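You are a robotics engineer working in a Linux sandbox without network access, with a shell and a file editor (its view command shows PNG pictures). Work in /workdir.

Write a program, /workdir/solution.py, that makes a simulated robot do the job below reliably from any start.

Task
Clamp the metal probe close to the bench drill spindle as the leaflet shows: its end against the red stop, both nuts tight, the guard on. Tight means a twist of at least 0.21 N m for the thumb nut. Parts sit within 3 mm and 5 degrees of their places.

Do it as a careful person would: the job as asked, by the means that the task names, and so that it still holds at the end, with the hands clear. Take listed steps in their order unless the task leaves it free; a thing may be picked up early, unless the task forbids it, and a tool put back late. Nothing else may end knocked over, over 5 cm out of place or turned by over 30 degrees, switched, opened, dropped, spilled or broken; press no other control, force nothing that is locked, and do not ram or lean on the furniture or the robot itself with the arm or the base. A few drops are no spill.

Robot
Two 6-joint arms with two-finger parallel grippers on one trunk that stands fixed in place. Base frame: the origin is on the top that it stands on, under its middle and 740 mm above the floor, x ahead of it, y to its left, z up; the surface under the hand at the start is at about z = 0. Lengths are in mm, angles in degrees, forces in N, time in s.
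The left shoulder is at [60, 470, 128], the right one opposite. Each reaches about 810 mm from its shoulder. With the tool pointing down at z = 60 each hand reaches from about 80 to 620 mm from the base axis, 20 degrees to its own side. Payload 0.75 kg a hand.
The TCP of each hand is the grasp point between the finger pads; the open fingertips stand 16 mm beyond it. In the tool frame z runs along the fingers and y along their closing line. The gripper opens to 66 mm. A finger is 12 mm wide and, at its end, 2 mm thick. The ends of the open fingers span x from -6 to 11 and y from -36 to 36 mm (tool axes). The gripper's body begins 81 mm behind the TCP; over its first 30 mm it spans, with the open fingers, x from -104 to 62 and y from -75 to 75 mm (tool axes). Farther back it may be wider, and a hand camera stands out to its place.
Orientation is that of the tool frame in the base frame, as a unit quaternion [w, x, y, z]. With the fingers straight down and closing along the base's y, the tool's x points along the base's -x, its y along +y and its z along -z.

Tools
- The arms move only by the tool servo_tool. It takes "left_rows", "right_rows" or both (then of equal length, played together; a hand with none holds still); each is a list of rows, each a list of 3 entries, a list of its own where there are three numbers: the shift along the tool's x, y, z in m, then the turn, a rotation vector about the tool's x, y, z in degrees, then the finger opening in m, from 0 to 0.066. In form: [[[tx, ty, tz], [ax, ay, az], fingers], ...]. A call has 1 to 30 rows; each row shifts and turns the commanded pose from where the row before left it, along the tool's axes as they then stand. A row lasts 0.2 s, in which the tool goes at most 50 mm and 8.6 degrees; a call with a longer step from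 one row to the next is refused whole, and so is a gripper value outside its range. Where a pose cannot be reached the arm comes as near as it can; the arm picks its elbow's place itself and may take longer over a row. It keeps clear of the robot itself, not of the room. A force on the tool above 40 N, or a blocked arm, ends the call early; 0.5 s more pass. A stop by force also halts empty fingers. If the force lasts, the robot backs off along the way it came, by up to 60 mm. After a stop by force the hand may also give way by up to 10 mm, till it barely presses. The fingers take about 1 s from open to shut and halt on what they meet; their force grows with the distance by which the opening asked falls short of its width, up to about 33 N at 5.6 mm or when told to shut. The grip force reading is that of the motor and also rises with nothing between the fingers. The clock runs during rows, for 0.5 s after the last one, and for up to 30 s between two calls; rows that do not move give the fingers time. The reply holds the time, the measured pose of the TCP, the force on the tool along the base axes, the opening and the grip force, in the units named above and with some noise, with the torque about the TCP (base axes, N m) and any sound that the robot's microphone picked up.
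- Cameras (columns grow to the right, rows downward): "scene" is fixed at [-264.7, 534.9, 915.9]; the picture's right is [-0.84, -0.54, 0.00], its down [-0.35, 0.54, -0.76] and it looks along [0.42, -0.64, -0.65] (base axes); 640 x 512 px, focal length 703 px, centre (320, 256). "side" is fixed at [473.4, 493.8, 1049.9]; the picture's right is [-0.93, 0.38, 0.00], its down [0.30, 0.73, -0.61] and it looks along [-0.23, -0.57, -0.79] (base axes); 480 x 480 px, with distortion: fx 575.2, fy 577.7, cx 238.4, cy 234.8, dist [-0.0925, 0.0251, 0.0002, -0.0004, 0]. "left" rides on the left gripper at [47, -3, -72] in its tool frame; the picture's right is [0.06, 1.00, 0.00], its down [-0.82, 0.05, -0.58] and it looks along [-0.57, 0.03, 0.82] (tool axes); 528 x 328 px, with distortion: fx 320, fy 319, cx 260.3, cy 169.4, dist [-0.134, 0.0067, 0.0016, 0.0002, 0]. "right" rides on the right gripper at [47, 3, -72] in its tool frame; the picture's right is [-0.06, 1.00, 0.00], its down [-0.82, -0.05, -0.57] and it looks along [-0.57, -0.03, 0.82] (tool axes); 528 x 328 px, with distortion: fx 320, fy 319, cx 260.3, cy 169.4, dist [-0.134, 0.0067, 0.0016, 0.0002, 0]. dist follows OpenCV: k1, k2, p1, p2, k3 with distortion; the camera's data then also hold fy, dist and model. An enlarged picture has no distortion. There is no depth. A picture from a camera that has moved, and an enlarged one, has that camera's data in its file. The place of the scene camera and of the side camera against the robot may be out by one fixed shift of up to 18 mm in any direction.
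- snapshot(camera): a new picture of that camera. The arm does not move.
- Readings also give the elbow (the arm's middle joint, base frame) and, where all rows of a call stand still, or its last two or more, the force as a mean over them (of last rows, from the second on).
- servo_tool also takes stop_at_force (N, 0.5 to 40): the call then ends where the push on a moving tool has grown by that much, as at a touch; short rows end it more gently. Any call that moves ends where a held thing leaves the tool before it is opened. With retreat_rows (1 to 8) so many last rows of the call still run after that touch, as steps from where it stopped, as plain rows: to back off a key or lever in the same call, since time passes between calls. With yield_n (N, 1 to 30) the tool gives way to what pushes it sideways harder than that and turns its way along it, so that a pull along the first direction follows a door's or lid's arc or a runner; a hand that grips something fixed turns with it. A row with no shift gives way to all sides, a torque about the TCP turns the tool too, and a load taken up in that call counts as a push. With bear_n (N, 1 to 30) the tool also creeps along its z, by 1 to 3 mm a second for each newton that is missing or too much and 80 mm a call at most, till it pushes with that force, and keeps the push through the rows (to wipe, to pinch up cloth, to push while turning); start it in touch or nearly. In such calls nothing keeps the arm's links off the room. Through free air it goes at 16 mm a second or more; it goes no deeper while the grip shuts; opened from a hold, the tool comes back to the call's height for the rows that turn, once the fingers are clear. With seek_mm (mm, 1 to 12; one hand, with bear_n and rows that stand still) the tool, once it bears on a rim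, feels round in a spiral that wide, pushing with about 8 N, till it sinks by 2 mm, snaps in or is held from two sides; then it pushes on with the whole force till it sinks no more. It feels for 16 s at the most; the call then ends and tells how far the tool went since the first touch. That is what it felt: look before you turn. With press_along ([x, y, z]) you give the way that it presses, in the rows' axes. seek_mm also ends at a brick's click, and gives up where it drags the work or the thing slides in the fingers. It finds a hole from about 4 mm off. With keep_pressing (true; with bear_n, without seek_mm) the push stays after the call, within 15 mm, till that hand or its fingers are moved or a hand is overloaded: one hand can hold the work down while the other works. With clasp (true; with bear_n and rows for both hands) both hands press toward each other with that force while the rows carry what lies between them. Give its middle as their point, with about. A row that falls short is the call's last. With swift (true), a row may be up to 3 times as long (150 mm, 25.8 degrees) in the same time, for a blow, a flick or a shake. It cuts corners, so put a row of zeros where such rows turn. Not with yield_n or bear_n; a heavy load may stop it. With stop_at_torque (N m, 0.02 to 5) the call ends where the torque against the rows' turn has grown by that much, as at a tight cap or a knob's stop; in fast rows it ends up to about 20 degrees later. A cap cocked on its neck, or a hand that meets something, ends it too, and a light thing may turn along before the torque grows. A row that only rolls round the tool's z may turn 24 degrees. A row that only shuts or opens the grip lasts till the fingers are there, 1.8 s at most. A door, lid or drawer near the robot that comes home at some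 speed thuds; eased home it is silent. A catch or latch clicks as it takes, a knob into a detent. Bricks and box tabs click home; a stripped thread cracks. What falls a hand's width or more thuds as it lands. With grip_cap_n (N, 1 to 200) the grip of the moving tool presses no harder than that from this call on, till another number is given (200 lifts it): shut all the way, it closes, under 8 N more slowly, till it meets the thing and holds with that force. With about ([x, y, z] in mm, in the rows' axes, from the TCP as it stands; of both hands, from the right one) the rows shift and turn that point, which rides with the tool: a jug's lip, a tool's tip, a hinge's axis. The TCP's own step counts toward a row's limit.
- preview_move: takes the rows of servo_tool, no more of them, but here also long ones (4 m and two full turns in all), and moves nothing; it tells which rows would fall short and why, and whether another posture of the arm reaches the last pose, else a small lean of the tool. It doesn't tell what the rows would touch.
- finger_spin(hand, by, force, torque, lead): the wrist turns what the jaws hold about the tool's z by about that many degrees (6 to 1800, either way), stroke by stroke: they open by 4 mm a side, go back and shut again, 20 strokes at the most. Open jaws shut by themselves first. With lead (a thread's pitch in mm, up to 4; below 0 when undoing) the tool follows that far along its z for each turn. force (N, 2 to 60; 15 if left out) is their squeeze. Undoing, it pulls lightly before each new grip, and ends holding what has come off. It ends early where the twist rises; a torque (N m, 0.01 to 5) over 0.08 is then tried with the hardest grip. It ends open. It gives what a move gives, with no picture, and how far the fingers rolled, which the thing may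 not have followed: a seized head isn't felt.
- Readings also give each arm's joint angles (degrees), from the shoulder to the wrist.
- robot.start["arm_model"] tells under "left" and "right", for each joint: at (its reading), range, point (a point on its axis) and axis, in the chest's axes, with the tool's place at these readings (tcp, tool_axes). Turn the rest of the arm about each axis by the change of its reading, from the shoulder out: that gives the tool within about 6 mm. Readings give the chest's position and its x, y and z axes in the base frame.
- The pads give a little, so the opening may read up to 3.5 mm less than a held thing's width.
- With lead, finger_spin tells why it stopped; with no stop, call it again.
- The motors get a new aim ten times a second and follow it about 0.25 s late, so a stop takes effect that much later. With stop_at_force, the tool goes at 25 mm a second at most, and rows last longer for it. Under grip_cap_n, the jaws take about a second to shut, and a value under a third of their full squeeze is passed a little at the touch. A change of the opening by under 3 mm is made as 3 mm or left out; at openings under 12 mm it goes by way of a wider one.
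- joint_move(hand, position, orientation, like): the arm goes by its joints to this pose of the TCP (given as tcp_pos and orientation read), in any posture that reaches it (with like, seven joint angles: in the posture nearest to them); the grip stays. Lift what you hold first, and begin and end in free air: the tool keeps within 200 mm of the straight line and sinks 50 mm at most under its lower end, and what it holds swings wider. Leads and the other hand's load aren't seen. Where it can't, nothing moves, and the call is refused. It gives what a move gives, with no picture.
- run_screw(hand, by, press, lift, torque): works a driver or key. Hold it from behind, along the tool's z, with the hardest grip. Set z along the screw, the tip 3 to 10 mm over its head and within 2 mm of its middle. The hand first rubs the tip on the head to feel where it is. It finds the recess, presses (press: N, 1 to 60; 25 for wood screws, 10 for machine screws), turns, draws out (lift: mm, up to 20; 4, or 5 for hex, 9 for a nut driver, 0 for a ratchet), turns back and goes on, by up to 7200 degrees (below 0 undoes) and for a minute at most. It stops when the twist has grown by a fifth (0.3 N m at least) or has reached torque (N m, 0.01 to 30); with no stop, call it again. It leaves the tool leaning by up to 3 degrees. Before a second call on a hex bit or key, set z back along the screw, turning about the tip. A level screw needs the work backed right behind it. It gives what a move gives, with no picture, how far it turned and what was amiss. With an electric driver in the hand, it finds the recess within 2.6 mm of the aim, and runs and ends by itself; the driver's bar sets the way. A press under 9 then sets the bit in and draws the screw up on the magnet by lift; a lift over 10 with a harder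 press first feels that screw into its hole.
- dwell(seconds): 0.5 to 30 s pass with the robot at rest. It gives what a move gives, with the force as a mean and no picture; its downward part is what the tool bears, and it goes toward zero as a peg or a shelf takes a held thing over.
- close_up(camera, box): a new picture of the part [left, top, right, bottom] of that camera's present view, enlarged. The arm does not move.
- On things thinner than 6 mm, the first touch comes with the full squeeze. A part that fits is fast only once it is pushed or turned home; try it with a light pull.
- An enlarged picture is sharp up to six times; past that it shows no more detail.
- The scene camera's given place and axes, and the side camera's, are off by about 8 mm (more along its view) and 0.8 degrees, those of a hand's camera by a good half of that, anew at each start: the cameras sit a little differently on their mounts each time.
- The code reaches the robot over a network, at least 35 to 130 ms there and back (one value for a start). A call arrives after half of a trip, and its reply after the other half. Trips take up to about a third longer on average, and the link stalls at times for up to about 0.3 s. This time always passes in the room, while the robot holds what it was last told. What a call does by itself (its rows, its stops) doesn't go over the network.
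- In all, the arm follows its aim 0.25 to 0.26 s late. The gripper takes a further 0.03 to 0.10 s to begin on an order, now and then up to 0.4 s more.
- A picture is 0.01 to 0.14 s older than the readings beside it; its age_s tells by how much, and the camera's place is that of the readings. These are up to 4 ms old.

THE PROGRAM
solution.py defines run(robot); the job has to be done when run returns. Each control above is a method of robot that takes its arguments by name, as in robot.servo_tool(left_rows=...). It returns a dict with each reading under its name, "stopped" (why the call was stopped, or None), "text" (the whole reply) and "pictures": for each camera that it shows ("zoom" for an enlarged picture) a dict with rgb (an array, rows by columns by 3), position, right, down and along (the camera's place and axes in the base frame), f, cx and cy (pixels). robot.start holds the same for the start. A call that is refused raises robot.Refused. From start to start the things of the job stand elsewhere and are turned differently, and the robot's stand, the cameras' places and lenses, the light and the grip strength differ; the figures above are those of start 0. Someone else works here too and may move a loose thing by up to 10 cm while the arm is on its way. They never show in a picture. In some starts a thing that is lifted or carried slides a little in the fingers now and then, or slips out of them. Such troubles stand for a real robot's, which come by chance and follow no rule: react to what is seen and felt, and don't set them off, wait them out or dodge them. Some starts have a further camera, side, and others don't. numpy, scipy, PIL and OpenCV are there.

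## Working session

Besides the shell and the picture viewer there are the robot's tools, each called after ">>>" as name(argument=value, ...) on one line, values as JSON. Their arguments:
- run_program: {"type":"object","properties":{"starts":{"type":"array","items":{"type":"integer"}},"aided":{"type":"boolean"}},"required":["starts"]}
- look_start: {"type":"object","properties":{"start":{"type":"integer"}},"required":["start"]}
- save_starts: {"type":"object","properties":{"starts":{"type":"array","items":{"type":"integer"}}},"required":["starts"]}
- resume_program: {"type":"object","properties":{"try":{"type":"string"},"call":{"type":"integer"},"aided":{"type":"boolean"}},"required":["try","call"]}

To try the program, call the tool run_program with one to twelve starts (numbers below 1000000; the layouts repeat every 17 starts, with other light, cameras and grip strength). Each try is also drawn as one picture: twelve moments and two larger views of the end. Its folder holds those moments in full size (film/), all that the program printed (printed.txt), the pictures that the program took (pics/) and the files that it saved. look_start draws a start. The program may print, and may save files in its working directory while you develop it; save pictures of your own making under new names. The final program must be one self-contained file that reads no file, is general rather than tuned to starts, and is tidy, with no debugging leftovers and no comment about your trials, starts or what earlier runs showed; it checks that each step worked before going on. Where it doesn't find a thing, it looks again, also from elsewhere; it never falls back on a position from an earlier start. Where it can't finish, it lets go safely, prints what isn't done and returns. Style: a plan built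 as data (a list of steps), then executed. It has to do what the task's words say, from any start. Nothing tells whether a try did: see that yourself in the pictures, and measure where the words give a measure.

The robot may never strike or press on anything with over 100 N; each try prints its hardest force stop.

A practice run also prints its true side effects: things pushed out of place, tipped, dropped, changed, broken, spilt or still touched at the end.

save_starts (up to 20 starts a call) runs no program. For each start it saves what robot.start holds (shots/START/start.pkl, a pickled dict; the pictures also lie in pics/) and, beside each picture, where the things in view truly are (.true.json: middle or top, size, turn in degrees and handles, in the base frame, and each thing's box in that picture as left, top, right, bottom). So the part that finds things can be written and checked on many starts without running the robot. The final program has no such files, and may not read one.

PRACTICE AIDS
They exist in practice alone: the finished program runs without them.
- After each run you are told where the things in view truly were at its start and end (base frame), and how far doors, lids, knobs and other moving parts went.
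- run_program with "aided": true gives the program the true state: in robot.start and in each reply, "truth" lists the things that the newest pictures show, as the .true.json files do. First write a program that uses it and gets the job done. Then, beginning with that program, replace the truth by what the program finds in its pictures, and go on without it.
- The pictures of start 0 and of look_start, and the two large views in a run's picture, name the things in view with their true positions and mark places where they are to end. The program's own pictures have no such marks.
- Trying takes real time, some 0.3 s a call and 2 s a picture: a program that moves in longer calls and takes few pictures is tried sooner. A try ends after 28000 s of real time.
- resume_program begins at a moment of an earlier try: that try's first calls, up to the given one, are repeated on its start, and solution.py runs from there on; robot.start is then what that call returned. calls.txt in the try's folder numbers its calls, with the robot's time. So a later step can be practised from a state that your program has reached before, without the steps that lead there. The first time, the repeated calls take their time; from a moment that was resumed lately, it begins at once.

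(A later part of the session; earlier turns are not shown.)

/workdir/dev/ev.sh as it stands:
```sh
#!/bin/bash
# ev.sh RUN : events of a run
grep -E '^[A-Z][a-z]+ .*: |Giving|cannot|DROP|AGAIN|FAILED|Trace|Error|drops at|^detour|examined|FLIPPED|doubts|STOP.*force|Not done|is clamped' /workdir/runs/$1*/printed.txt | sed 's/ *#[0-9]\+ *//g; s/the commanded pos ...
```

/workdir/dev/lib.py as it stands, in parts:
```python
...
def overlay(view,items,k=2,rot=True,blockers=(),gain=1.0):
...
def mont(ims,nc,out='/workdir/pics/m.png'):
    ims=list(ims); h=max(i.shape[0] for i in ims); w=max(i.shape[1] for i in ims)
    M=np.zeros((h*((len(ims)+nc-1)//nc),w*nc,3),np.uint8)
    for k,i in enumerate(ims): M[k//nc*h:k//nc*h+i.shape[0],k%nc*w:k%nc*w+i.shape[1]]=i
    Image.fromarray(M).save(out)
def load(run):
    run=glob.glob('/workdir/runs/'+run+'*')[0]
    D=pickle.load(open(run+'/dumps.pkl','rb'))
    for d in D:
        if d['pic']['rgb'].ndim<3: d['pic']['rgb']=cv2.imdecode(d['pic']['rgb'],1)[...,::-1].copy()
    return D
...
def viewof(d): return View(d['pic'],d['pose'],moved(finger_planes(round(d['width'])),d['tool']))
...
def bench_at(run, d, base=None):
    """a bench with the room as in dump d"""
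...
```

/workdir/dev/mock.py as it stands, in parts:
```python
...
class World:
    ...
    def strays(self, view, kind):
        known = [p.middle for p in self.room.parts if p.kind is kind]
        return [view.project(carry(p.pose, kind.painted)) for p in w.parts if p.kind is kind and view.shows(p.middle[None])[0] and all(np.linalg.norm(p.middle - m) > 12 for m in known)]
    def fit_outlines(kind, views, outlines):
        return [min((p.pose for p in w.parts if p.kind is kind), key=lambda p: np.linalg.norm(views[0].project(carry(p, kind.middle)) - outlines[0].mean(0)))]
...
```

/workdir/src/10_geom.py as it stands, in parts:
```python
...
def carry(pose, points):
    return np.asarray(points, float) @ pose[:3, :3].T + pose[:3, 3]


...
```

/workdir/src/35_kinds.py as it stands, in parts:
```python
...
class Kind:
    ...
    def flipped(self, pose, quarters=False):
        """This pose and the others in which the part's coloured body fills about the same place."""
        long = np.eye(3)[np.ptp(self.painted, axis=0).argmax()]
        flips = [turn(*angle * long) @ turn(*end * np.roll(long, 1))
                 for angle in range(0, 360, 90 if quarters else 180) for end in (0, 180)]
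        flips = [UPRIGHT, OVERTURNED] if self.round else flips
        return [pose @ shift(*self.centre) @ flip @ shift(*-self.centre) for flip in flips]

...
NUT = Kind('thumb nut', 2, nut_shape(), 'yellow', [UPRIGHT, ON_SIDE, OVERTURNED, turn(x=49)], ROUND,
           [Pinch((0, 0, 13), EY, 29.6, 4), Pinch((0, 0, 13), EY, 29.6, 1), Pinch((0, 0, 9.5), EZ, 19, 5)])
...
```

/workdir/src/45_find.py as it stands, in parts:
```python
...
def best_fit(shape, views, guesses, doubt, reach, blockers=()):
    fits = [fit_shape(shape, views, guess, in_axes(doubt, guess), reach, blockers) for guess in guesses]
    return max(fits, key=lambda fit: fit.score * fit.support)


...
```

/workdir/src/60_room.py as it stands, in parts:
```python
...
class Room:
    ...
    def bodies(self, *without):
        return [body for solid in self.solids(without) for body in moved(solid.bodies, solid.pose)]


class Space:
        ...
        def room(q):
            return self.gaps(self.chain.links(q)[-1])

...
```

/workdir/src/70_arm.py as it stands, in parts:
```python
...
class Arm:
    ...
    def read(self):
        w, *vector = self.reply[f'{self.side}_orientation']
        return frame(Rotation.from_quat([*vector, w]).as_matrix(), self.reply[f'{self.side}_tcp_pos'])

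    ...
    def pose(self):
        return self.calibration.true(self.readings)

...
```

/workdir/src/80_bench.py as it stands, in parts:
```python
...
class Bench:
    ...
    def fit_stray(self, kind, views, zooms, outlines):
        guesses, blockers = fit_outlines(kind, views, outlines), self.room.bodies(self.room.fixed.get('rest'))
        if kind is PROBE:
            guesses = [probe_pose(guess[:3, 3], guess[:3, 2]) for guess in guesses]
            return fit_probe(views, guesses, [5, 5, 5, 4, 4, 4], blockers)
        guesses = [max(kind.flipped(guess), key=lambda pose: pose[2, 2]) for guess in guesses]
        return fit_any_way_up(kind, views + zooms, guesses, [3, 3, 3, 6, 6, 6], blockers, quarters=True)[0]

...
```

```bash
cd /workdir; cat runs/029_*/printed.txt | grep -c DROPPED; grep -c "left the tool" runs/029_*/printed.txt | tr '\n' ' '; echo; grep -h -E "afresh" runs/029_*/printed.txt | cut -c1-150| head -20; grep -c "far off" runs/029_*/printed.txt | tr '\n' ' '; for s in 454 463; do echo "== $s"; W=170 dev/ev.sh 029_start$s | tail -32; done
```

```text
66
runs/029_start452/printed.txt:1 runs/029_start453/printed.txt:1 runs/029_start454/printed.txt:0 runs/029_start455/printed.txt:0 runs/029_start456/printed.txt:0 runs/029_start457/printed.txt:0 runs/029_start458/printed.txt:0 runs/029_start459/printed.txt:0 runs/029_start460/printed.txt:0 runs/029_start461/printed.txt:0 runs/029_start462/printed.txt:0 runs/029_start463/printed.txt:0 
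  afresh [-0.15 -0.51 -0.15  0.45 -0.33 -0.43] [-0.03  0.17 -0.08  0.13 -0.07 -0.27] None
      #153   afresh [ 0.19 -1.61 -0.71  0.21  0.13 -0.1 ] [ 0.24  0.03 -0.11  0.19  0.11  0.  ] None
      #165   afresh [ 0.03 -1.95  0.31 -0.02 -0.29  0.21] [-0.01  0.01  0.86  0.1  -0.37  0.39] None
      #166       #167   afresh [ 0.01 -1.66 -0.26  0.11 -0.17  0.22] [ 0.02  0.02  0.33  0.17 -0.33  0.23] None
  afresh [ 0.17 -1.92 -0.4   0.13  0.29  0.04] [-0.01 -0.   -0.25  0.08  0.11 -0.14] None
  afresh [ 0.34  0.19  0.05  1.76 -0.16 -1.17] [ 0.4  -0.01  0.07  0.71 -0.07 -0.92] None
  afresh [ 0.25 -0.44 -0.83 -0.23  0.22  0.21] [ 0.64 -0.48 -0.11 -0.37  0.17  0.7 ] None
  afresh [-0.19 -2.29  1.91  0.42 -0.93 -0.19] [-0.18 -0.24  1.31  0.39 -0.77 -0.37] None
  afresh [-0.14 -1.9   0.13  0.2  -0.18 -0.28] [-0.08 -0.07  0.76  0.19 -0.22 -0.25] None
      #210   afresh [-0.11 -1.14  1.97  0.87 -1.5   0.01] [ 0.02  0.13  0.59  0.39 -0.94  0.13] None
  afresh [ 0.43 -0.34  0.23  0.72  0.28 -0.23] [ 0.08 -0.01  0.04 -0.3   0.21  0.36] None
  afresh [-1.6   0.96 -0.08  0.36 -0.5  -1.74] [-0.32  0.2  -0.12  0.04 -0.01 -0.46] None
  afresh [-0.1  -2.2   0.37  0.57 -0.5  -0.27] [-0.11 -0.1   0.05  0.32 -0.09 -0.15] None
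  afresh [ 0.16 -1.67 -0.4  -0.46  0.02  0.13] [ 0.02 -0.02 -0.15 -0.12  0.05 -0.05] None
  afresh [-0.03 -1.    0.59  0.3  -0.25 -0.05] [ 0.01  0.    0.4  -0.06 -0.25 -0.06] None
  afresh [ 0.21 -1.63  0.65  0.17 -0.44  0.5 ] [ 0.22 -0.13  1.28 -0.04 -0.58  0.37] None
  afresh [-0.08 -1.75 -0.31  0.04 -0.26 -0.21] [-0.    0.03  0.22  0.04 -0.27 -0.16] None
  afresh [ 0.02 -1.69  0.36  0.02 -0.36  0.03] [-0.03 -0.07  0.51  0.06 -0.3  -0.15] None
runs/029_start452/printed.txt:8 runs/029_start453/printed.txt:1 runs/029_start454/printed.txt:12 runs/029_start455/printed.txt:2 runs/029_start456/printed.txt:8 runs/029_start457/printed.txt:6 runs/029_start458/printed.txt:2 runs/029_start459/printed.txt:4 runs/029_start460/printed.txt:13 runs/029_start461/printed.txt:5 runs/029_start462/printed.txt:3 runs/029_start463/printed.txt:11 == 454
AGAIN cradle [([235.0, 9.0, 12.0], [0.0, 0.0, 1.0])] TRUE [([223.0, 13.0, 12.0], 0), ([310.0, -195.0, 28.0], 0)]
Fit the cradle by the end stop: the cradle is not where it was
DROPPED end stop [194.   -89.32  64.45]
Fit the end stop: the end stop slipped out of the fingers
examined [250.42 -55.77  18.39] [-0.   -0.01  1.  ] 0.55 2
AGAIN end stop [([250.0, -56.0, 18.0], [-0.0, -0.0, 1.0])] TRUE [([239.0, -52.0, 18.0], 0)]
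DROPPED probe [ 189.   -241.43   84.57]
Lay the probe in: the probe slipped out of the fingers
examined [ 170.26 -245.04   20.52] [0.   0.98 0.22] 0.72 2
AGAIN probe [([170.0, -245.0, 21.0], [0.0, 0.98, 0.22])] TRUE [([162.0, -242.0, 21.0], 56)]
detour [ 232.94 -390.13    5.12] (0, 0.0, 0, 0.0) 0 [ 142.37 -160.      1.04    0.      1.9     0.  ]
DROPPED thumb nut [ 339.45 -250.75  114.16]
Put on the thumb nut by the drill: the thumb nut slipped out of the fingers
examined [ 408.4  -326.77   16.43] [ 0.02  0.96 -0.27] 0.42 2
examined [ 409.68 -326.59   16.95] [-0.    0.89 -0.46] 0.54 2
AGAIN thumb nut [([354.0, -408.0, 10.0], [-0.0, -0.0, 1.0]), ([410.0, -327.0, 17.0], [-0.0, 0.89, -0.46])] TRUE [([347.0, -403.0, 10.0], 0), ([402.0, -321.0, 17.0], 118)]
detour [ 409.68 -326.59   16.95] (-110, 6.0, 0.0, 0.0) -110 [ 360.  -410.5   14.3   90.     0.     0. ]
DROPPED thumb nut [ 401.57 -326.75   72.35]
Put on the thumb nut by the end stop: the thumb nut slipped out of the fingers
examined [ 406.04 -323.91   16.71] [ 0.01  0.96 -0.29] 0.44 2
examined [ 406.08 -324.11   16.84] [ 0.01  0.96 -0.29] 0.44 2
examined [249.54 168.25   5.15] [-0.15  0.06  0.99] 0.25 2
examined [250.99 162.6   10.84] [0.19 0.01 0.98] 0.25 2
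AGAIN thumb nut [] TRUE [([311.0, -195.0, 78.0], 0), ([406.0, -318.0, 14.0], 73)]
examined [ 406.47 -323.94   15.81] [ 0.01  0.96 -0.29] 0.46 2
examined [249.77 169.25   3.54] [-0.13  0.02  0.99] 0.27 2
examined [ 408.61 -323.75   12.01] [0.01 0.15 0.99] 0.34 2
examined [250.81 163.04   9.79] [0.03 0.18 0.98] 0.24 2
Put on the thumb nut by the end stop: no thumb nut is to be seen
FAILED Put on the thumb nut by the end stop no thumb nut is to be seen
detour [362.93   2.93  29.  ] (10, 0.0, 0.0, 0.0) 10 [ 180. -140.    0.    0.    0.    0.]
doubts 0.20000000000010587
== 463
Fit the collar by the end stop: the collar slipped out of the fingers
examined [ 206.36 -343.1     5.51] [ 0.05 -0.11  0.99] 0.55 2
AGAIN collar [([206.0, -343.0, 5.0], [0.0, -0.0, 1.0])] TRUE [([203.0, -337.0, 5.0], 0), ([311.0, -196.0, 57.0], 0)]
DROPPED thumb nut [ 379.87 -391.79   63.5 ]
Put on the thumb nut by the drill: the thumb nut slipped out of the fingers
examined [ 377.16 -439.21    9.83] [-0.01 -0.    1.  ] 0.49 2
AGAIN thumb nut [([431.0, -394.0, 10.0], [-0.0, -0.0, 1.0]), ([377.0, -439.0, 10.0], [-0.0, -0.0, 1.0])] TRUE [([430.0, -385.0, 10.0], 0), ([377.0, -431.0, 10.0], 0)]
detour [454.32 -18.81  29.  ] (40, 12.0, 44, 23.799999999999997) 40 [ 120. -140.    0.    0.    0.   30.]
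DROPPED guard [381.77   3.07 103.16]
Fit the guard: the guard slipped out of the fingers
  examined [ 0.  0. 29.] [0. 0. 1.] 0.0 0
AGAIN guard [([489.0, 29.0, 6.0], [-0.99, -0.0, -0.14])] TRUE [([479.0, 40.0, 6.0], 98)]
examined [481.39  30.8   12.88] [-0.99 -0.03 -0.14] 0.37 1
examined [488.3   29.01   4.92] [ 0.99  0.01 -0.16] 0.58 1
AGAIN guard [([488.0, 29.0, 6.0], [0.99, 0.0, -0.14])] TRUE [([479.0, 40.0, 6.0], 98)]
Fit the guard: there is no way to hold the guard
examined [488.46  29.03   4.93] [ 0.99  0.01 -0.16] 0.57 1
AGAIN guard [([488.0, 29.0, 6.0], [0.99, 0.0, -0.14])] TRUE [([479.0, 40.0, 6.0], 98)]
Fit the guard: there is no way to hold the guard
examined [488.47  29.17   5.07] [-0.99 -0.01 -0.16] 0.59 1
AGAIN guard [([488.0, 29.0, 6.0], [-0.99, 0.0, -0.14])] TRUE [([479.0, 40.0, 6.0], 98)]
Fit the guard: there is no way to hold the guard
examined [488.55  29.2    5.11] [ 0.99  0.01 -0.16] 0.57 1
AGAIN guard [([489.0, 29.0, 6.0], [0.99, 0.0, -0.14])] TRUE [([479.0, 40.0, 6.0], 98)]
Fit the guard: there is no way to hold the guard
examined [480.33  30.91  14.01] [-0.99 -0.01 -0.13] 0.38 1
examined [449.6    2.87  16.22] [ 0.98 -0.11  0.16] 0.35 1
  examined [ 0.  0. 29.] [0. 0. 1.] 0.0 0
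AGAIN guard [([489.0, 29.0, 6.0], [-0.99, -0.0, -0.14])] TRUE [([479.0, 40.0, 6.0], 98)]
Fit the guard: there is no way to hold the guard
FAILED Fit the guard there is no way to hold the guard
doubts 0.1999999999998927
```

```bash
cd /workdir; echo == 460; W=150 dev/ev.sh 029_start460 | head -70; for s in 452 453 455 456 457 458 459 461 462; do echo "== $s"; W=120 dev/ev.sh 029_start$s | grep -v -E "DROPPED|AGAIN|examined|slipped out|^detour|drops at"; done
```

```text
== 460
drops at {0, 2, 3, 5, 6, 7, 8}
DROPPED cradle [ 254.8 -161.8  109.2]
Fit the cradle by the drill: the cradle slipped out of the fingers
examined [ 224.45 -109.25   18.49] [-0.34 -0.94  0.01] 0.25 2
examined [ 208.02 -123.94   29.85] [-1.   -0.04 -0.07] 0.23 2
examined [ 228.13 -109.98   16.69] [0.  1.  0.1] 0.29 2
examined [ 159.86 -423.19   34.4 ] [-1.   -0.   -0.09] 0.21 2
examined [ 214.01 -114.05   26.98] [0.54 0.83 0.13] 0.39 2
examined [257.13 -97.72  26.36] [0.1  0.99 0.09] 0.26 2
examined [ 205.73 -125.78   34.14] [1.   0.03 0.05] 0.21 2
  examined [-1.  0. 12.] [0. 0. 1.] 0.0 0
examined [ 154.16 -410.25   13.08] [-0.07 -1.    0.05] 0.25 1
  examined [-1.  0. 12.] [0. 0. 1.] 0.0 0
examined [ 154.41 -441.74   14.72] [-0.02 -0.98 -0.22] 0.16 2
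  examined [-1.  0. 12.] [0. 0. 1.] 0.0 0
examined [ 159.44 -459.68   16.57] [0.05 0.93 0.37] 0.34 2
  examined [ 301.41 -622.41   54.91] [-1.    0.02  0.01] 0.16 1
  examined [-1.  0. 12.] [0. 0. 1.] 0.0 0
  examined [ 338.95 -567.88   24.23] [ 0.06  0.06 -1.  ] 0.29 1
      2   examined [-1.  0. 12.] [0. 0. 1.] 0.0 0
examined [ 139.49 -593.61    9.6 ] [-0.06  0.09 -0.99] 0.2 1
examined [ 160.49 -456.84    9.2 ] [-0.   -1.    0.07] 0.21 2
  examined [-1.  0. 12.] [0. 0. 1.] 0.0 0
examined [ 157.91 -477.58   17.2 ] [ 0.02 -0.97  0.23] 0.28 2
examined [ 216.01 -585.21   44.97] [-1.    0.07  0.02] 0.3 1
examined [421.   -82.85  11.03] [-0.   -0.99 -0.12] 0.21 2
      2   examined [-1.  0. 12.] [0. 0. 1.] 0.0 0
examined [ 145.73 -388.69   30.04] [-0.04  0.99 -0.15] 0.16 1
examined [ 158.1  -467.66   18.28] [-0.06  0.35 -0.94] 0.33 2
  examined [ 354.84 -601.01   34.96] [ 0.03  1.   -0.  ] 0.26 1
AGAIN cradle [([271.0, 38.0, 12.0], [0.0, -0.0, 1.0])] TRUE [([269.0, 36.0, 12.0], 0), ([234.0, -108.0, 23.0], 84)]
examined [ 236.41 -106.65   23.26] [0.24 0.97 0.09] 0.69 2
detour [ 236.41 -106.65   23.26] (-125, 6.0, 0, 0.0) -130 [ 109.61 -134.     33.     23.51   87.75  -23.51]
DROPPED end stop [254.31 -44.41  82.44]
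Fit the end stop: the end stop slipped out of the fingers
examined [298.41 -34.24  18.88] [-0.   -0.02  1.  ] 0.72 2
AGAIN end stop [([298.0, -34.0, 18.0], [-0.0, -0.0, 1.0])] TRUE [([297.0, -37.0, 18.0], 0)]
DROPPED probe [ 195.6  -197.62   64.52]
Lay the probe in: the probe slipped out of the fingers
examined [ 196.07 -196.9    27.51] [0. 1. 0.] 0.77 2
AGAIN probe [([196.0, -197.0, 28.0], [0.0, 1.0, 0.0])] TRUE [([194.0, -199.0, 26.0], 11)]
detour [ 219.33 -395.93    5.12] (10, 0.0, 0, 0.0) 10 [ 221.18 -397.95    1.04   -0.99    1.72   59.99]
DROPPED strap [ 228.54 -301.2    85.08]
Fit the strap by the end stop: the strap slipped out of the fingers
examined [ 167.55 -301.82    5.15] [-0.01  0.06  1.  ] 0.8 2
AGAIN strap [([168.0, -302.0, 5.0], [-0.03, 0.0, 1.0])] TRUE [([164.0, -303.0, 5.0], 2), ([308.0, -195.0, 46.0], 0)]
DROPPED collar [ 288.65 -380.     43.  ]
Fit the collar by the drill: the collar slipped out of the fingers
examined [ 289.7  -381.61    5.21] [-0.01  0.    1.  ] 0.65 2
AGAIN collar [([369.0, -477.0, 5.0], [0.0, 0.0, 1.0]), ([290.0, -382.0, 5.0], [0.0, -0.0, 1.0])] TRUE [([286.0, -384.0, 5.0], 0), ([365.0, -481.0, 5.0
DROPPED collar [ 315.7  -278.45   93.93]
Fit the collar by the end stop: the collar slipped out of the fingers
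DROPPED thumb nut [ 365.48 -326.53  112.57]
Put on the thumb nut by the drill: the thumb nut slipped out of the fingers
examined [ 222.29 -283.44   15.34] [ 0.  1. -0.] 0.64 2
AGAIN thumb nut [([366.0, -406.0, 10.0], [0.0, -0.0, 1.0]), ([222.0, -283.0, 14.0], [-0.0, 1.0, 0.0])] TRUE [([362.0, -409.0, 10.0], 0), ([219.0, -285
detour [ 222.29 -283.44   14.3 ] (0, 12.0, 0.0, 0.0) 0 [ 120.  -150.5   14.3   90.     0.     0. ]
doubts 0.10000000000010623
== 452
Lay the probe in: the probe lies otherwise than it seemed to
Fit the collar by the end stop: the collar has slid too far in the fingers
doubts 0.3000000000001055
== 453
Fit the cradle by the end stop: the cradle is not where it was
Lay the probe in: the probe lies otherwise than it seemed to
Lay the probe in: the probe is not where it was
Fit the strap by the end stop: the strap has slid too far in the fingers
doubts 0.10000000000010623
== 455
Lay the probe in: the probe lies otherwise than it seemed to
Lay the probe in: there is no way to hold the probe
Lay the probe in: the probe lies otherwise than it seemed to
Lay the probe in: there is no way to hold the probe
Fit the strap by the drill: the strap has moved
doubts 0.20000000000010587
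== 456
doubts 0.10000000000010623
== 457
Lay the probe in: the fingers missed the probe
doubts 0.3000000000001055
== 458
doubts 0.3000000000001055
== 459
doubts 0.3000000000001055
== 461
measure [ 132.53 -327.77    1.17   -0.38    1.34   26.23] 0.77 0.9 FLIPPED
Fit the strap by the end stop: the strap lies the other way round
doubts 0.40000000000010516
== 462
Lay the probe in: the probe lies otherwise than it seemed to
doubts 1.0658141036401503e-13
```

```bash
cd /workdir; cat dev/lib.py; grep -n -E "strays thumb|examined" runs/029_start454/printed.txt | sed -n 1,40p | cut -c1-150; sed -n '/^def fit_any_way_up/,/^def probe_pose/p;/^def fit_outlines/,$p' src/45_find.py
```

```text
from scipy.optimize import least_squares
import glob,os,sys,pickle,json
_here='/workdir/dev'
for _f in sorted(glob.glob(_here+'/../src/[0-9]*.py')): exec(compile(open(_f).read(),_f,'exec'))
from PIL import Image
np.set_printoptions(precision=2, suppress=True, linewidth=200)
def campose(p): return frame(np.array([p['right'],p['down'],p['along']]).T,p['position'])
def toolpose(r,h='right'):
    q=r[h+'_orientation']; return frame(Rotation.from_quat([*q[1:],q[0]]).as_matrix(),r[h+'_tcp_pos'])
def overlay(view,items,k=2,rot=True,blockers=(),gain=1.0):
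    im=cv2.resize(np.clip(255*(view.rgb/255)**(1/gain),0,255).astype(np.uint8),None,fx=k,fy=k,interpolation=cv2.INTER_CUBIC)
    for shape,pose in items:
        e=Edges(view,shape,pose,1.0,blockers)
        if not len(e.points): continue
        m,t=e.match(pose,0.3)
        for p,tt,w in zip(e.pixels,t,e.weight):
            c=(0,255,0) if tt>0.3*w else (255,0,255)
            cv2.circle(im,tuple(int(round(x*16)) for x in ((p+.5)*k-.5)),12,c,-1,cv2.LINE_AA,4)
    return im[::-1,::-1] if rot else im
def mont(ims,nc,out='/workdir/pics/m.png'):
    ims=list(ims); h=max(i.shape[0] for i in ims); w=max(i.shape[1] for i in ims)
    M=np.zeros((h*((len(ims)+nc-1)//nc),w*nc,3),np.uint8)
    for k,i in enumerate(ims): M[k//nc*h:k//nc*h+i.shape[0],k%nc*w:k%nc*w+i.shape[1]]=i
    Image.fromarray(M).save(out)
def load(run):
    run=glob.glob('/workdir/runs/'+run+'*')[0]
    D=pickle.load(open(run+'/dumps.pkl','rb'))
    for d in D:
        if d['pic']['rgb'].ndim<3: d['pic']['rgb']=cv2.imdecode(d['pic']['rgb'],1)[...,::-1].copy()
    return D
KIND={k.name:k for k in KINDS}
def viewof(d): return View(d['pic'],d['pose'],moved(finger_planes(round(d['width'])),d['tool']))
class FakeRobot:
    def __init__(s,start): s.start=start; start['pictures']['right'].setdefault('rgb', np.full((8, 8, 3), 150 * np.exp([0.05, 0.01, -0.06])))
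def bench_of(run,key):
    s=pickle.load(open(glob.glob('/workdir/runs/'+run+'*')[0]+'/states.pkl','rb'))[key]
    b=Bench(FakeRobot(s['start'])); arm,room=b.arm,b.room
    for k,v in s['arm'].items(): setattr(arm,k,v)
    arm.reply=s['reply']; arm.calibration.values,arm.calibration.sights,room.floor=s['values'],s['sights'],s['floor']
    room.fixed={k:Solid(*v) for k,v in s['fixed'].items()}
    if 'drill' not in room.fixed:
        pp=room.fixed['plate'].pose; room.fixed.update(plate=Solid.of(SLAB,pp,6),drill=Solid.of(ON_SLAB,pp,6))
    for k,pose,merit,mounted,held in s['parts']:
        p=Part(KINDS[k],pose,merit); p.mounted=mounted; room.parts.append(p)
    return b
def log(*a): print(*a)
def dump(*a): pass
SOLIDS = {'plate': lambda p: Solid.of([cylinder(*b) for b in DRILL + PINS] + [corners((*-PLATE_HALF, -PLATE_HEIGHT), (*PLATE_HALF, 0))], p, 6)}
def bench_at(run, d, base=None):
    """a bench with the room as in dump d"""
    b = base or bench_of(run, 0)
    for k, p in d['fixed'].items(): b.room.fixed[k].pose = p
    b.room.fixed['drill'].pose = b.plate
    b.room.parts = []
    for n, p, m, h in d['parts']:
        q = Part(KIND[n], p, 1.0); q.mounted = m; b.room.parts.append(q)
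    return b
62:      #38   examined [249.31  58.59  12.52] [0.01 0.01 1.  ] 0.68 2
73:      #45   examined [234.88   9.12  12.84] [0.01 0.   1.  ] 0.61 2
114:      #68   examined [250.42 -55.77  18.39] [-0.   -0.01  1.  ] 0.55 2
155:      #91   examined [ 170.26 -245.04   20.52] [0.   0.98 0.22] 0.72 2
298:  strays thumb nut [ 406.08 -327.91   16.  ] 0
300:  strays thumb nut [ 406.08 -327.91   16.  ] 1
302:  strays thumb nut [ 406.08 -327.91   16.  ] 1
303:      #175   examined [ 408.4  -326.77   16.43] [ 0.02  0.96 -0.27] 0.42 2
311:  strays thumb nut [ 405.16 -324.09   16.  ] 0
313:  strays thumb nut [ 405.16 -324.09   16.  ] 1
315:  strays thumb nut [ 405.16 -324.09   16.  ] 1
316:      #183   examined [ 409.68 -326.59   16.95] [-0.    0.89 -0.46] 0.54 2
352:  strays thumb nut [ 406.96 -324.95   16.  ] 0
354:  strays thumb nut [ 406.96 -324.95   16.  ] 1
356:  strays thumb nut [ 406.96 -324.95   16.  ] 1
357:      #207   examined [ 406.04 -323.91   16.71] [ 0.01  0.96 -0.29] 0.44 2
365:  strays thumb nut [ 407.89 -320.38   16.  ] 0
367:  strays thumb nut [ 407.89 -320.38   16.  ] 1
369:  strays thumb nut [ 407.89 -320.38   16.  ] 1
370:      #215   examined [ 406.08 -324.11   16.84] [ 0.01  0.96 -0.29] 0.44 2
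412:  strays thumb nut [248.18 161.96  16.  ] 1
415:  strays thumb nut [248.18 161.96  16.  ] 1
416:      #239   examined [249.54 168.25   5.15] [-0.15  0.06  0.99] 0.25 2
461:  strays thumb nut [254.27 157.46  16.  ] 1
464:  strays thumb nut [254.27 157.46  16.  ] 1
465:      #264   examined [250.99 162.6   10.84] [0.19 0.01 0.98] 0.25 2
525:  strays thumb nut [ 406.43 -324.28   16.  ] 0
527:  strays thumb nut [ 406.43 -324.28   16.  ] 1
529:  strays thumb nut [ 406.43 -324.28   16.  ] 1
530:      #297   examined [ 406.47 -323.94   15.81] [ 0.01  0.96 -0.29] 0.46 2
563:  strays thumb nut [248.99 164.15  16.  ] 1
565:  strays thumb nut [248.99 164.15  16.  ] 1
566:      #316   examined [249.77 169.25   3.54] [-0.13  0.02  0.99] 0.27 2
582:  strays thumb nut [ 408.69 -323.31   16.  ] 0
584:  strays thumb nut [ 408.69 -323.31   16.  ] 1
586:  strays thumb nut [ 408.69 -323.31   16.  ] 1
587:      #328   examined [ 408.61 -323.75   12.01] [0.01 0.15 0.99] 0.34 2
604:  strays thumb nut [247.62 156.08  16.  ] 1
607:  strays thumb nut [247.62 156.08  16.  ] 1
608:      #339   examined [250.81 163.04   9.79] [0.03 0.18 0.98] 0.24 2
def fit_any_way_up(kind, views, guesses, doubt, blockers, quarters=False):
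    """The best fit of a part about these poses or flipped over, and whether it is flipped."""
    fits = [(best_fit(kind.shape, views, guesses, doubt, 2.5, blockers), False)]
    for poses in zip(*(kind.flipped(guess, quarters)[1:] for guess in guesses)):
        poses = [laid_flat(kind, pose) for pose in poses if kind.lowest(pose) > -6]
        fits += [(best_fit(kind.shape, views, poses, doubt, 2.5, blockers), True)] if poses else []
    return max(fits, key=lambda item: item[0].support * (1 - 0.2 / max(item[0].score, 0.2)) * (1 if item[1] else 1.06))


def match_outline(signs, inside, rim):
    """The best score (up to 2) and place of a patch that is of the colour inside and not on its rim."""
    kernel = (inside / max(inside.sum(), 1) - rim / max(rim.sum(), 1)).astype(np.float32)
    scores = cv2.filter2D(signs, -1, kernel, borderType=cv2.BORDER_CONSTANT)
    row, column = np.unravel_index(scores.argmax(), scores.shape)
    return float(scores[row, column]), row, column


def find_plate(view):
    """The plate's fit in a view, with no idea of where it stands."""
    step = 4.0
    xs, ys = (np.arange(low, high, step) for low, high in BENCH.T)
    points = np.stack([*np.meshgrid(xs, ys, indexing='ij'), np.full((len(xs), len(ys)), PLATE_HEIGHT)], axis=-1)
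    columns, rows = np.clip(view.project(points).round().astype(int), 0, view.size - 1).transpose(2, 0, 1)
    seen = view.shows(points.reshape(-1, 3)).reshape(rows.shape)
    signs = (seen * np.where(view.colours['grey'][rows, columns], 1, -1)).astype(np.float32)
    patch = np.stack(np.meshgrid(*[np.arange(-180, 181, step)] * 2, indexing='ij'), axis=-1)
    found = []
    for yaw in range(-90, 90, 3):
        out = (np.abs(patch @ turn(z=yaw)[:2, :2]) - PLATE_HALF).max(axis=-1)
        found.append((*match_outline(signs, out < 0, (out > 0) & (out < 20)), yaw))
    _, i, j, yaw = max(found)
    guesses = [shift(xs[i], ys[j], PLATE_HEIGHT) @ turn(z=yaw + flip) for flip in (0, 180)]
    return max((best_fit(PLATE, [view], guesses, [25, 25, 20, 5, 5, 6], reach) for reach in (12, 6)),
               key=lambda fit: fit.support)


def open_pixels(view, blockers, level=1.0, margin=1.0, within=None):
    """The mask of the pixels that show this level, in the searched part of the bench or within the plate at a pose."""
    points = view.ground(view.grid(4), level)
    if within is None:
        free = np.all((points[..., :2] > BENCH[0]) & (points[..., :2] < BENCH[1]), axis=-1)
    else:
        free = np.all(np.abs(carry(inv(within), points)[..., :2]) < PLATE_HALF - margin, axis=-1)
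    free &= ~hidden(points.reshape(-1, 3), view.eye, [*view.blockers, *blockers], margin).reshape(free.shape)
    return cv2.resize(free.astype(np.uint8), tuple(view.size), interpolation=cv2.INTER_NEAREST) > 0


def silhouette(view, kind, pose):
    """The outline of a part's coloured body, in pixels."""
    return cv2.convexHull(view.project(carry(pose, kind.painted)).astype(np.float32))[:, 0]


def poses_for_blob(view, kind, signs, box, centre):
    """The poses in which a part of this kind would best fill a blob: score, pose, whether it is the usual."""
    left, top, width, height = box
    out = []
    for number, rest in enumerate(kind.rests):
        if np.abs(rest[2, :3]).max() < 0.95:
            continue  # too much else looks like a part that leans
        rest = raised(rest, kind.level)
        middle = carry(rest, kind.painted).mean(axis=0)
        place = view.ground(centre, middle[2])
        spans = np.sort(np.ptp(carry(rest, kind.painted), axis=0)[:2])
        turns = [0] if kind.round and abs(rest[2, 2]) > 0.9 else np.arange(0, 180, min(12, 70 * spans[0] / spans[1]))
        found = []
        for yaw in turns:
            pose = shift(*place) @ turn(z=yaw) @ shift(*-middle) @ rest
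            outline = silhouette(view, kind, pose) - centre
            if not 0.25 < width * height / max(np.prod(np.ptp(outline, axis=0)), 1) < 12:
                continue
            half = int(np.abs(outline).max()) + 5
            inside = np.zeros((2 * half + 1,) * 2, np.uint8)
            cv2.fillConvexPoly(inside, np.int32((outline + half) * 16), 1, shift=4)
            inside = cv2.erode(inside, np.ones((2, 2), np.uint8)) if inside.sum() > 150 * 9 else inside
            rim = cv2.dilate(inside, np.ones((7, 7), np.uint8)) - inside
            x, y = max(left - 8, 0), max(top - 8, 0)
            score, row, column = match_outline(signs[y:top + height + 8, x:left + width + 8], inside, rim)
            found.append((score, shift(*view.ground((x + column, y + row), middle[2]) - place) @ pose))
        if found:
            out.append((*max(found, key=lambda item: item[0]), number == 0))
    return out


def find_parts(view, kinds, blockers):
    """All that look like parts of these kinds, lying on the bench, as (merit, kind, pose)."""
    free = open_pixels(view, blockers)
    out = []
    for kind in kinds:
        mask = view.colours[kind.colour] & free
        signs = (free * np.where(mask, 1, -1)).astype(np.float32)
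        _, _, boxes, centres = cv2.connectedComponentsWithStats(
            cv2.morphologyEx(mask.astype(np.uint8), cv2.MORPH_CLOSE, np.ones((3, 3), np.uint8)))
        for box, centre in zip(boxes[1:], centres[1:]):
            matches = poses_for_blob(view, kind, signs, box[:4], centre) if box[4] > 40 else []
            top = max([match[0] for match in matches], default=0.0)
            options = []
            for likeness, guess, usual in matches:
                if likeness > max(1.15, top - 0.2):
                    flips = (0,) if kind.round and abs(guess[2, 2]) > 0.9 else (0, 180)
                    guesses = [spun(guess, kind.centre, angle) for angle in flips]
                    fit = best_fit(kind.shape, [view], guesses, LYING, 3.0, blockers)
                    options.append((likeness * fit.score * (1.15 if usual else 1.0), kind, laid_flat(kind, fit.pose)))
            out += sorted(options, key=lambda option: -option[0])[:1]
    return sorted(out, key=lambda option: -option[0])


def patches(view, kind, mask):
    """The outlines, in pixels, of the patches in a mask that are about as large as a part; the largest first."""
    _, labels = cv2.connectedComponents(cv2.dilate(mask.astype(np.uint8), np.ones((9, 9), np.uint8)))
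    small, middle, large = np.sort(np.ptp(kind.painted, axis=0))
    out = []
    for number in np.flatnonzero(np.bincount(labels[mask], minlength=1) > 60):
        outline = cv2.convexHull(np.argwhere(mask & (labels == number))[:, ::-1].astype(np.float32))[:, 0]
        on_bench = view.ground(outline, PLATE_HEIGHT)[:, :2].astype(np.float32)
        length, area = 2 * cv2.minEnclosingCircle(on_bench)[1], cv2.contourArea(cv2.convexHull(on_bench))
        if 0.35 * large < length < 2 * large + 15 and 0.4 * small * middle < area < 4 * (middle + 5) * (large + 5):
            out.append((area, outline))
    return [outline for _, outline in sorted(out, key=lambda item: -item[0])]


def fit_outlines(kind, views, outlines):
def fit_outlines(kind, views, outlines):
    """The poses in which a part fills these outlines best, though a little of it be hidden.
    """The poses in which a part fills these outlines best, though a little of it be hidden.


    They are the best of each way to lie flat and, given two views, the best of all that there are.
    They are the best of each way to lie flat and, given two views, the best of all that there are.
    """
    """
    ways, body = ring(20)[:, :2], kind.painted[ConvexHull(kind.painted).vertices]
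    ways, body = ring(20)[:, :2], kind.painted[ConvexHull(kind.painted).vertices]


    def spot(height):
    def spot(height):
        return np.mean([view.ground(outline.mean(axis=0), height) for view, outline in zip(views, outlines)], axis=0)
        return np.mean([view.ground(outline.mean(axis=0), height) for view, outline in zip(views, outlines)], axis=0)


    def cost(places, turns):
    def cost(places, turns):
        points = places[:, None] + np.einsum('nij,kj->nki', turns.as_matrix(), body - kind.centre)
        points = places[:, None] + np.einsum('nij,kj->nki', turns.as_matrix(), body - kind.centre)
        total = np.minimum(points[..., 2].min(axis=1) + 1, 0) ** 2
        total = np.minimum(points[..., 2].min(axis=1) + 1, 0) ** 2
        for view, outline in zip(views, outlines):
        for view, outline in zip(views, outlines):
            over = (view.project(points) @ ways.T).max(axis=1) - (outline @ ways.T).max(axis=0)
            over = (view.project(points) @ ways.T).max(axis=1) - (outline @ ways.T).max(axis=0)
            over *= np.linalg.norm(places[0] - view.eye) / view.focal[0]
            over *= np.linalg.norm(places[0] - view.eye) / view.focal[0]
            total += np.where(over > 0, np.log1p(over ** 2), 2 * np.log1p(over ** 2)).sum(axis=1)
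            total += np.where(over > 0, np.log1p(over ** 2), 2 * np.log1p(over ** 2)).sum(axis=1)
        return total
        return total


    flat = []
    flat = []
    for rest in kind.rests:
    for rest in kind.rests:
        places = [spot(level + carry(rest, kind.centre)[2]) for level in (0, PLATE_HEIGHT)]
        places = [spot(level + carry(rest, kind.centre)[2]) for level in (0, PLATE_HEIGHT)]
        poses = np.array([shift(*place + 2.5 * way) @ turn(z=yaw) @ frame(rest[:3, :3], 0 * EZ)
        poses = np.array([shift(*place + 2.5 * way) @ turn(z=yaw) @ frame(rest[:3, :3], 0 * EZ)
                          for place in places for way in ring(5) for yaw in range(0, 360, 6)])
                          for place in places for way in ring(5) for yaw in range(0, 360, 6)])
        costs = cost(poses[:, :3, 3], Rotation.from_matrix(poses[:, :3, :3]))
        costs = cost(poses[:, :3, 3], Rotation.from_matrix(poses[:, :3, :3]))
        flat.append(poses[costs.argmin()] @ shift(*-kind.centre))
        flat.append(poses[costs.argmin()] @ shift(*-kind.centre))
    if len(views) < 2:
    if len(views) < 2:
        return flat
        return flat
    rays = [unit(view.ground(outline.mean(axis=0), 0.0) - view.eye) for view, outline in zip(views, outlines)]
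    rays = [unit(view.ground(outline.mean(axis=0), 0.0) - view.eye) for view, outline in zip(views, outlines)]
    across = [np.eye(3) - np.outer(ray, ray) for ray in rays]
    across = [np.eye(3) - np.outer(ray, ray) for ray in rays]
    place = np.linalg.solve(sum(across), sum(a @ view.eye for a, view in zip(across, views)))
    place = np.linalg.solve(sum(across), sum(a @ view.eye for a, view in zip(across, views)))
    random = np.random.default_rng(0)
    random = np.random.default_rng(0)
    turns = Rotation.from_quat(random.normal(size=(1500, 4)))
    turns = Rotation.from_quat(random.normal(size=(1500, 4)))
    turns = turns[np.argsort(cost(np.tile(place, (len(turns), 1)), turns))[:24]]
    turns = turns[np.argsort(cost(np.tile(place, (len(turns), 1)), turns))[:24]]
    places = np.tile(place, (len(turns), 1))
    places = np.tile(place, (len(turns), 1))
    for spread in np.geomspace(8, 0.4, 25):
    for spread in np.geomspace(8, 0.4, 25):
        steps = spread * random.normal(size=(len(turns), 30, 6)) * (np.arange(30) > 0)[:, None]
        steps = spread * random.normal(size=(len(turns), 30, 6)) * (np.arange(30) > 0)[:, None]
        parents = np.repeat(np.arange(len(turns)), 30)
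        parents = np.repeat(np.arange(len(turns)), 30)
        places = places[parents] + 0.5 * steps.reshape(-1, 6)[:, :3]
        places = places[parents] + 0.5 * steps.reshape(-1, 6)[:, :3]
        turns = Rotation.from_rotvec(steps.reshape(-1, 6)[:, 3:], degrees=True) * turns[parents]
        turns = Rotation.from_rotvec(steps.reshape(-1, 6)[:, 3:], degrees=True) * turns[parents]
        costs = cost(places, turns).reshape(-1, 30)
        costs = cost(places, turns).reshape(-1, 30)
        best = 30 * np.arange(len(costs)) + costs.argmin(axis=1)
        best = 30 * np.arange(len(costs)) + costs.argmin(axis=1)
        places, turns = places[best], turns[best]
        places, turns = places[best], turns[best]
    out = []
    out = []
    for k in np.argsort(costs.min(axis=1)):
    for k in np.argsort(costs.min(axis=1)):
        pose = frame(turns[int(k)].as_matrix(), places[k]) @ shift(*-kind.centre)
        pose = frame(turns[int(k)].as_matrix(), places[k]) @ shift(*-kind.centre)
        if all(cKDTree(carry(other, body)).query(carry(pose, body))[0].max() > 5 for other in out):
        if all(cKDTree(carry(other, body)).query(carry(pose, body))[0].max() > 5 for other in out):
            out.append(pose)
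            out.append(pose)
    return out[:3] + flat
    return out[:3] + flat




def laid_flat(kind, pose):
def laid_flat(kind, pose):
    """The pose of a part, made exact where it lies about flat on the bench or on the plate."""
    """The pose of a part, made exact where it lies about flat on the bench or on the plate."""
    if kind.round and abs(pose[2, 2]) < 0.9:
    if kind.round and abs(pose[2, 2]) < 0.9:
        pose = pose @ turn(z=-np.degrees(np.arctan2(*pose[2, :2])))
        pose = pose @ turn(z=-np.degrees(np.arctan2(*pose[2, :2])))
    for level, rest, alike in itertools.product((0, PLATE_HEIGHT), kind.rests, kind.alike(pose)):
    for level, rest, alike in itertools.product((0, PLATE_HEIGHT), kind.rests, kind.alike(pose)):
        up = alike[:3, :3] @ rest[2, :3]
        up = alike[:3, :3] @ rest[2, :3]
        flat = turned(pose, kind.centre, untwist(align(up, EZ))[3:])
        flat = turned(pose, kind.centre, untwist(align(up, EZ))[3:])
        if angle_between(up, EZ) < 8.5 and abs(kind.lowest(flat) - level) < 3:
        if angle_between(up, EZ) < 8.5 and abs(kind.lowest(flat) - level) < 3:
            return raised(flat, level - kind.lowest(flat))
            return raised(flat, level - kind.lowest(flat))
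    return pose
    return pose




def probe_pose(middle, along):
def probe_pose(middle, along):
    across = unit(np.cross(EZ, along))
    return frame(np.c_[across, np.cross(unit(along), across), unit(along)], middle)


def probe_slide(views, pose):
    """How far along its axis the probe lies from this pose, told by its ends before a warm ground; or None."""
    steps, slides = np.arange(-30, 30, 0.2), []
    across = np.r_[-5, np.arange(-2, 2.1, 0.5), 5][:, None] * unit(np.cross(EZ, pose[:3, 2]))
    before = np.repeat([0, 1 / 15], [16, 15])
    for view, side in itertools.product(views, (-1, 1)):
        ridge = carry(pose, side * (PROBE_HALF + steps)[:, None] * EZ) + PROBE_RADIUS * EZ
        cool = view.coolness.sample(view.project(ridge[:, None] + across))[..., 0]
        rod, flanks = cool[:, 1:-1].max(axis=1), cool[:, [0, -1]].max(axis=1)
        fall = ndimage.convolve1d(rod, before - before[::-1])
        fall *= view.shows(ridge) & (ndimage.convolve1d(rod - flanks, before) > 30)
        if fall.max() > 35:
            slides.append(side * steps[fall.argmax()])
    return np.median(slides) if slides else None


def fit_probe(views, guesses, doubt, blockers):
    fit = max((best_fit(PROBE.shape, some, guesses, doubt, 3.0, blockers)
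               for some in (views, [view.coolness for view in views])), key=lambda fit: fit.score)
    fit.pose = fit.pose @ shift(z=probe_slide(views, fit.pose) or 0.0)
    return fit


def find_leaflet(views, blockers, behind):
    """The pose of the middle of the leaflet's foot, which stands behind this x; or None."""
    feet = []
    for view in views:
        pixels = view.grid(4)
        points = view.ground(pixels, 0.0)
        mask = view.colours['grey'][2::4, 2::4] & (points[..., 0] > behind) & (points[..., 1] < BENCH[1, 1] - 200)
        mask &= ~hidden(points.reshape(-1, 3), view.eye, [*view.blockers, *blockers], 6.0).reshape(mask.shape)
        _, labels, boxes, _ = cv2.connectedComponentsWithStats(
            cv2.morphologyEx(mask.astype(np.uint8), cv2.MORPH_OPEN, np.ones((5, 5), np.uint8)))
        feet += [points[labels == k] for k in range(1, len(boxes)) if boxes[k, 4] > 500]
    if not feet:
        return None
    feet = np.vstack(feet)
    near = feet[feet[:, 0] < np.percentile(feet[:, 0], 0.5) + 60]
    middle = near.mean(axis=0)
    depth, yaw = max((np.percentile((near - middle) @ turn(z=yaw)[:3, 0], 1), yaw) for yaw in range(-15, 16))
    return shift(*middle) @ turn(z=yaw) @ shift(depth - 4)
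```

```bash
cd /workdir; cat > dev/q1.py <<'EOF'
exec(open('/workdir/dev/lib.py').read())
D=load('029_start454')
ids=[204,205,206,207]
b=bench_at('029_start454',D[204])
views=[viewof(D[204]),viewof(D[206])]; zooms=[viewof(D[205]),viewof(D[207])]
outl=[b.strays(v,NUT)[0] for v in views]
fit=b.fit_stray(NUT,views,zooms,outl); print(carry(fit.pose,NUT.middle),fit.pose[:3,2],fit.score)
bl=b.room.bodies(b.room.fixed.get('rest'))
for g in fit_outlines(NUT,views,outl):
    for p in NUT.flipped(g):
        f=best_fit(NUT.shape,views+zooms,[p],[3,3,3,6,6,6],2.5,bl); print(carry(f.pose,NUT.middle),f.pose[:3,2],round(f.score,2),round(f.support))
mont([overlay(v,[(NUT.shape,fit.pose)],1,blockers=bl) for v in views+zooms],2)
EOF
python3 dev/q1.py
```

```text
[ 409.95 -323.8    17.93] [-0.13  0.04 -0.99] 0.32198964446679595
[ 407.84 -323.99   14.22] [ 0.95 -0.    0.3 ] 0.21 130
[ 402.78 -323.56   13.93] [-0.96  0.13 -0.26] 0.25 172
[ 405.86 -324.81   10.85] [0.91 0.11 0.4 ] 0.29 173
[ 402.47 -323.67   12.58] [-0.96  0.05 -0.29] 0.24 165
[ 406.04 -323.77   13.17] [ 0.76 -0.04  0.65] 0.28 212
[ 402.37 -322.84   10.06] [-0.91  0.12 -0.4 ] 0.27 225
[ 408.87 -323.75   11.51] [ 0.13 -0.05  0.99] 0.34 284
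[ 407.98 -323.54   17.02] [ 0.26  0.02 -0.96] 0.26 301
[ 410.06 -323.66   16.01] [-0.99 -0.14 -0.07] 0.23 156
[ 409.65 -324.28   15.71] [ 1.    0.02 -0.09] 0.34 273
[ 409.95 -323.8    17.93] [-0.13  0.04 -0.99] 0.32 408
[ 408.8  -323.56   11.14] [ 0.2  -0.06  0.98] 0.34 291
[ 406.8  -323.98   13.62] [0.86 0.02 0.51] 0.32 222
[ 409.65 -322.82   15.19] [-0.53 -0.1  -0.84] 0.28 323
```

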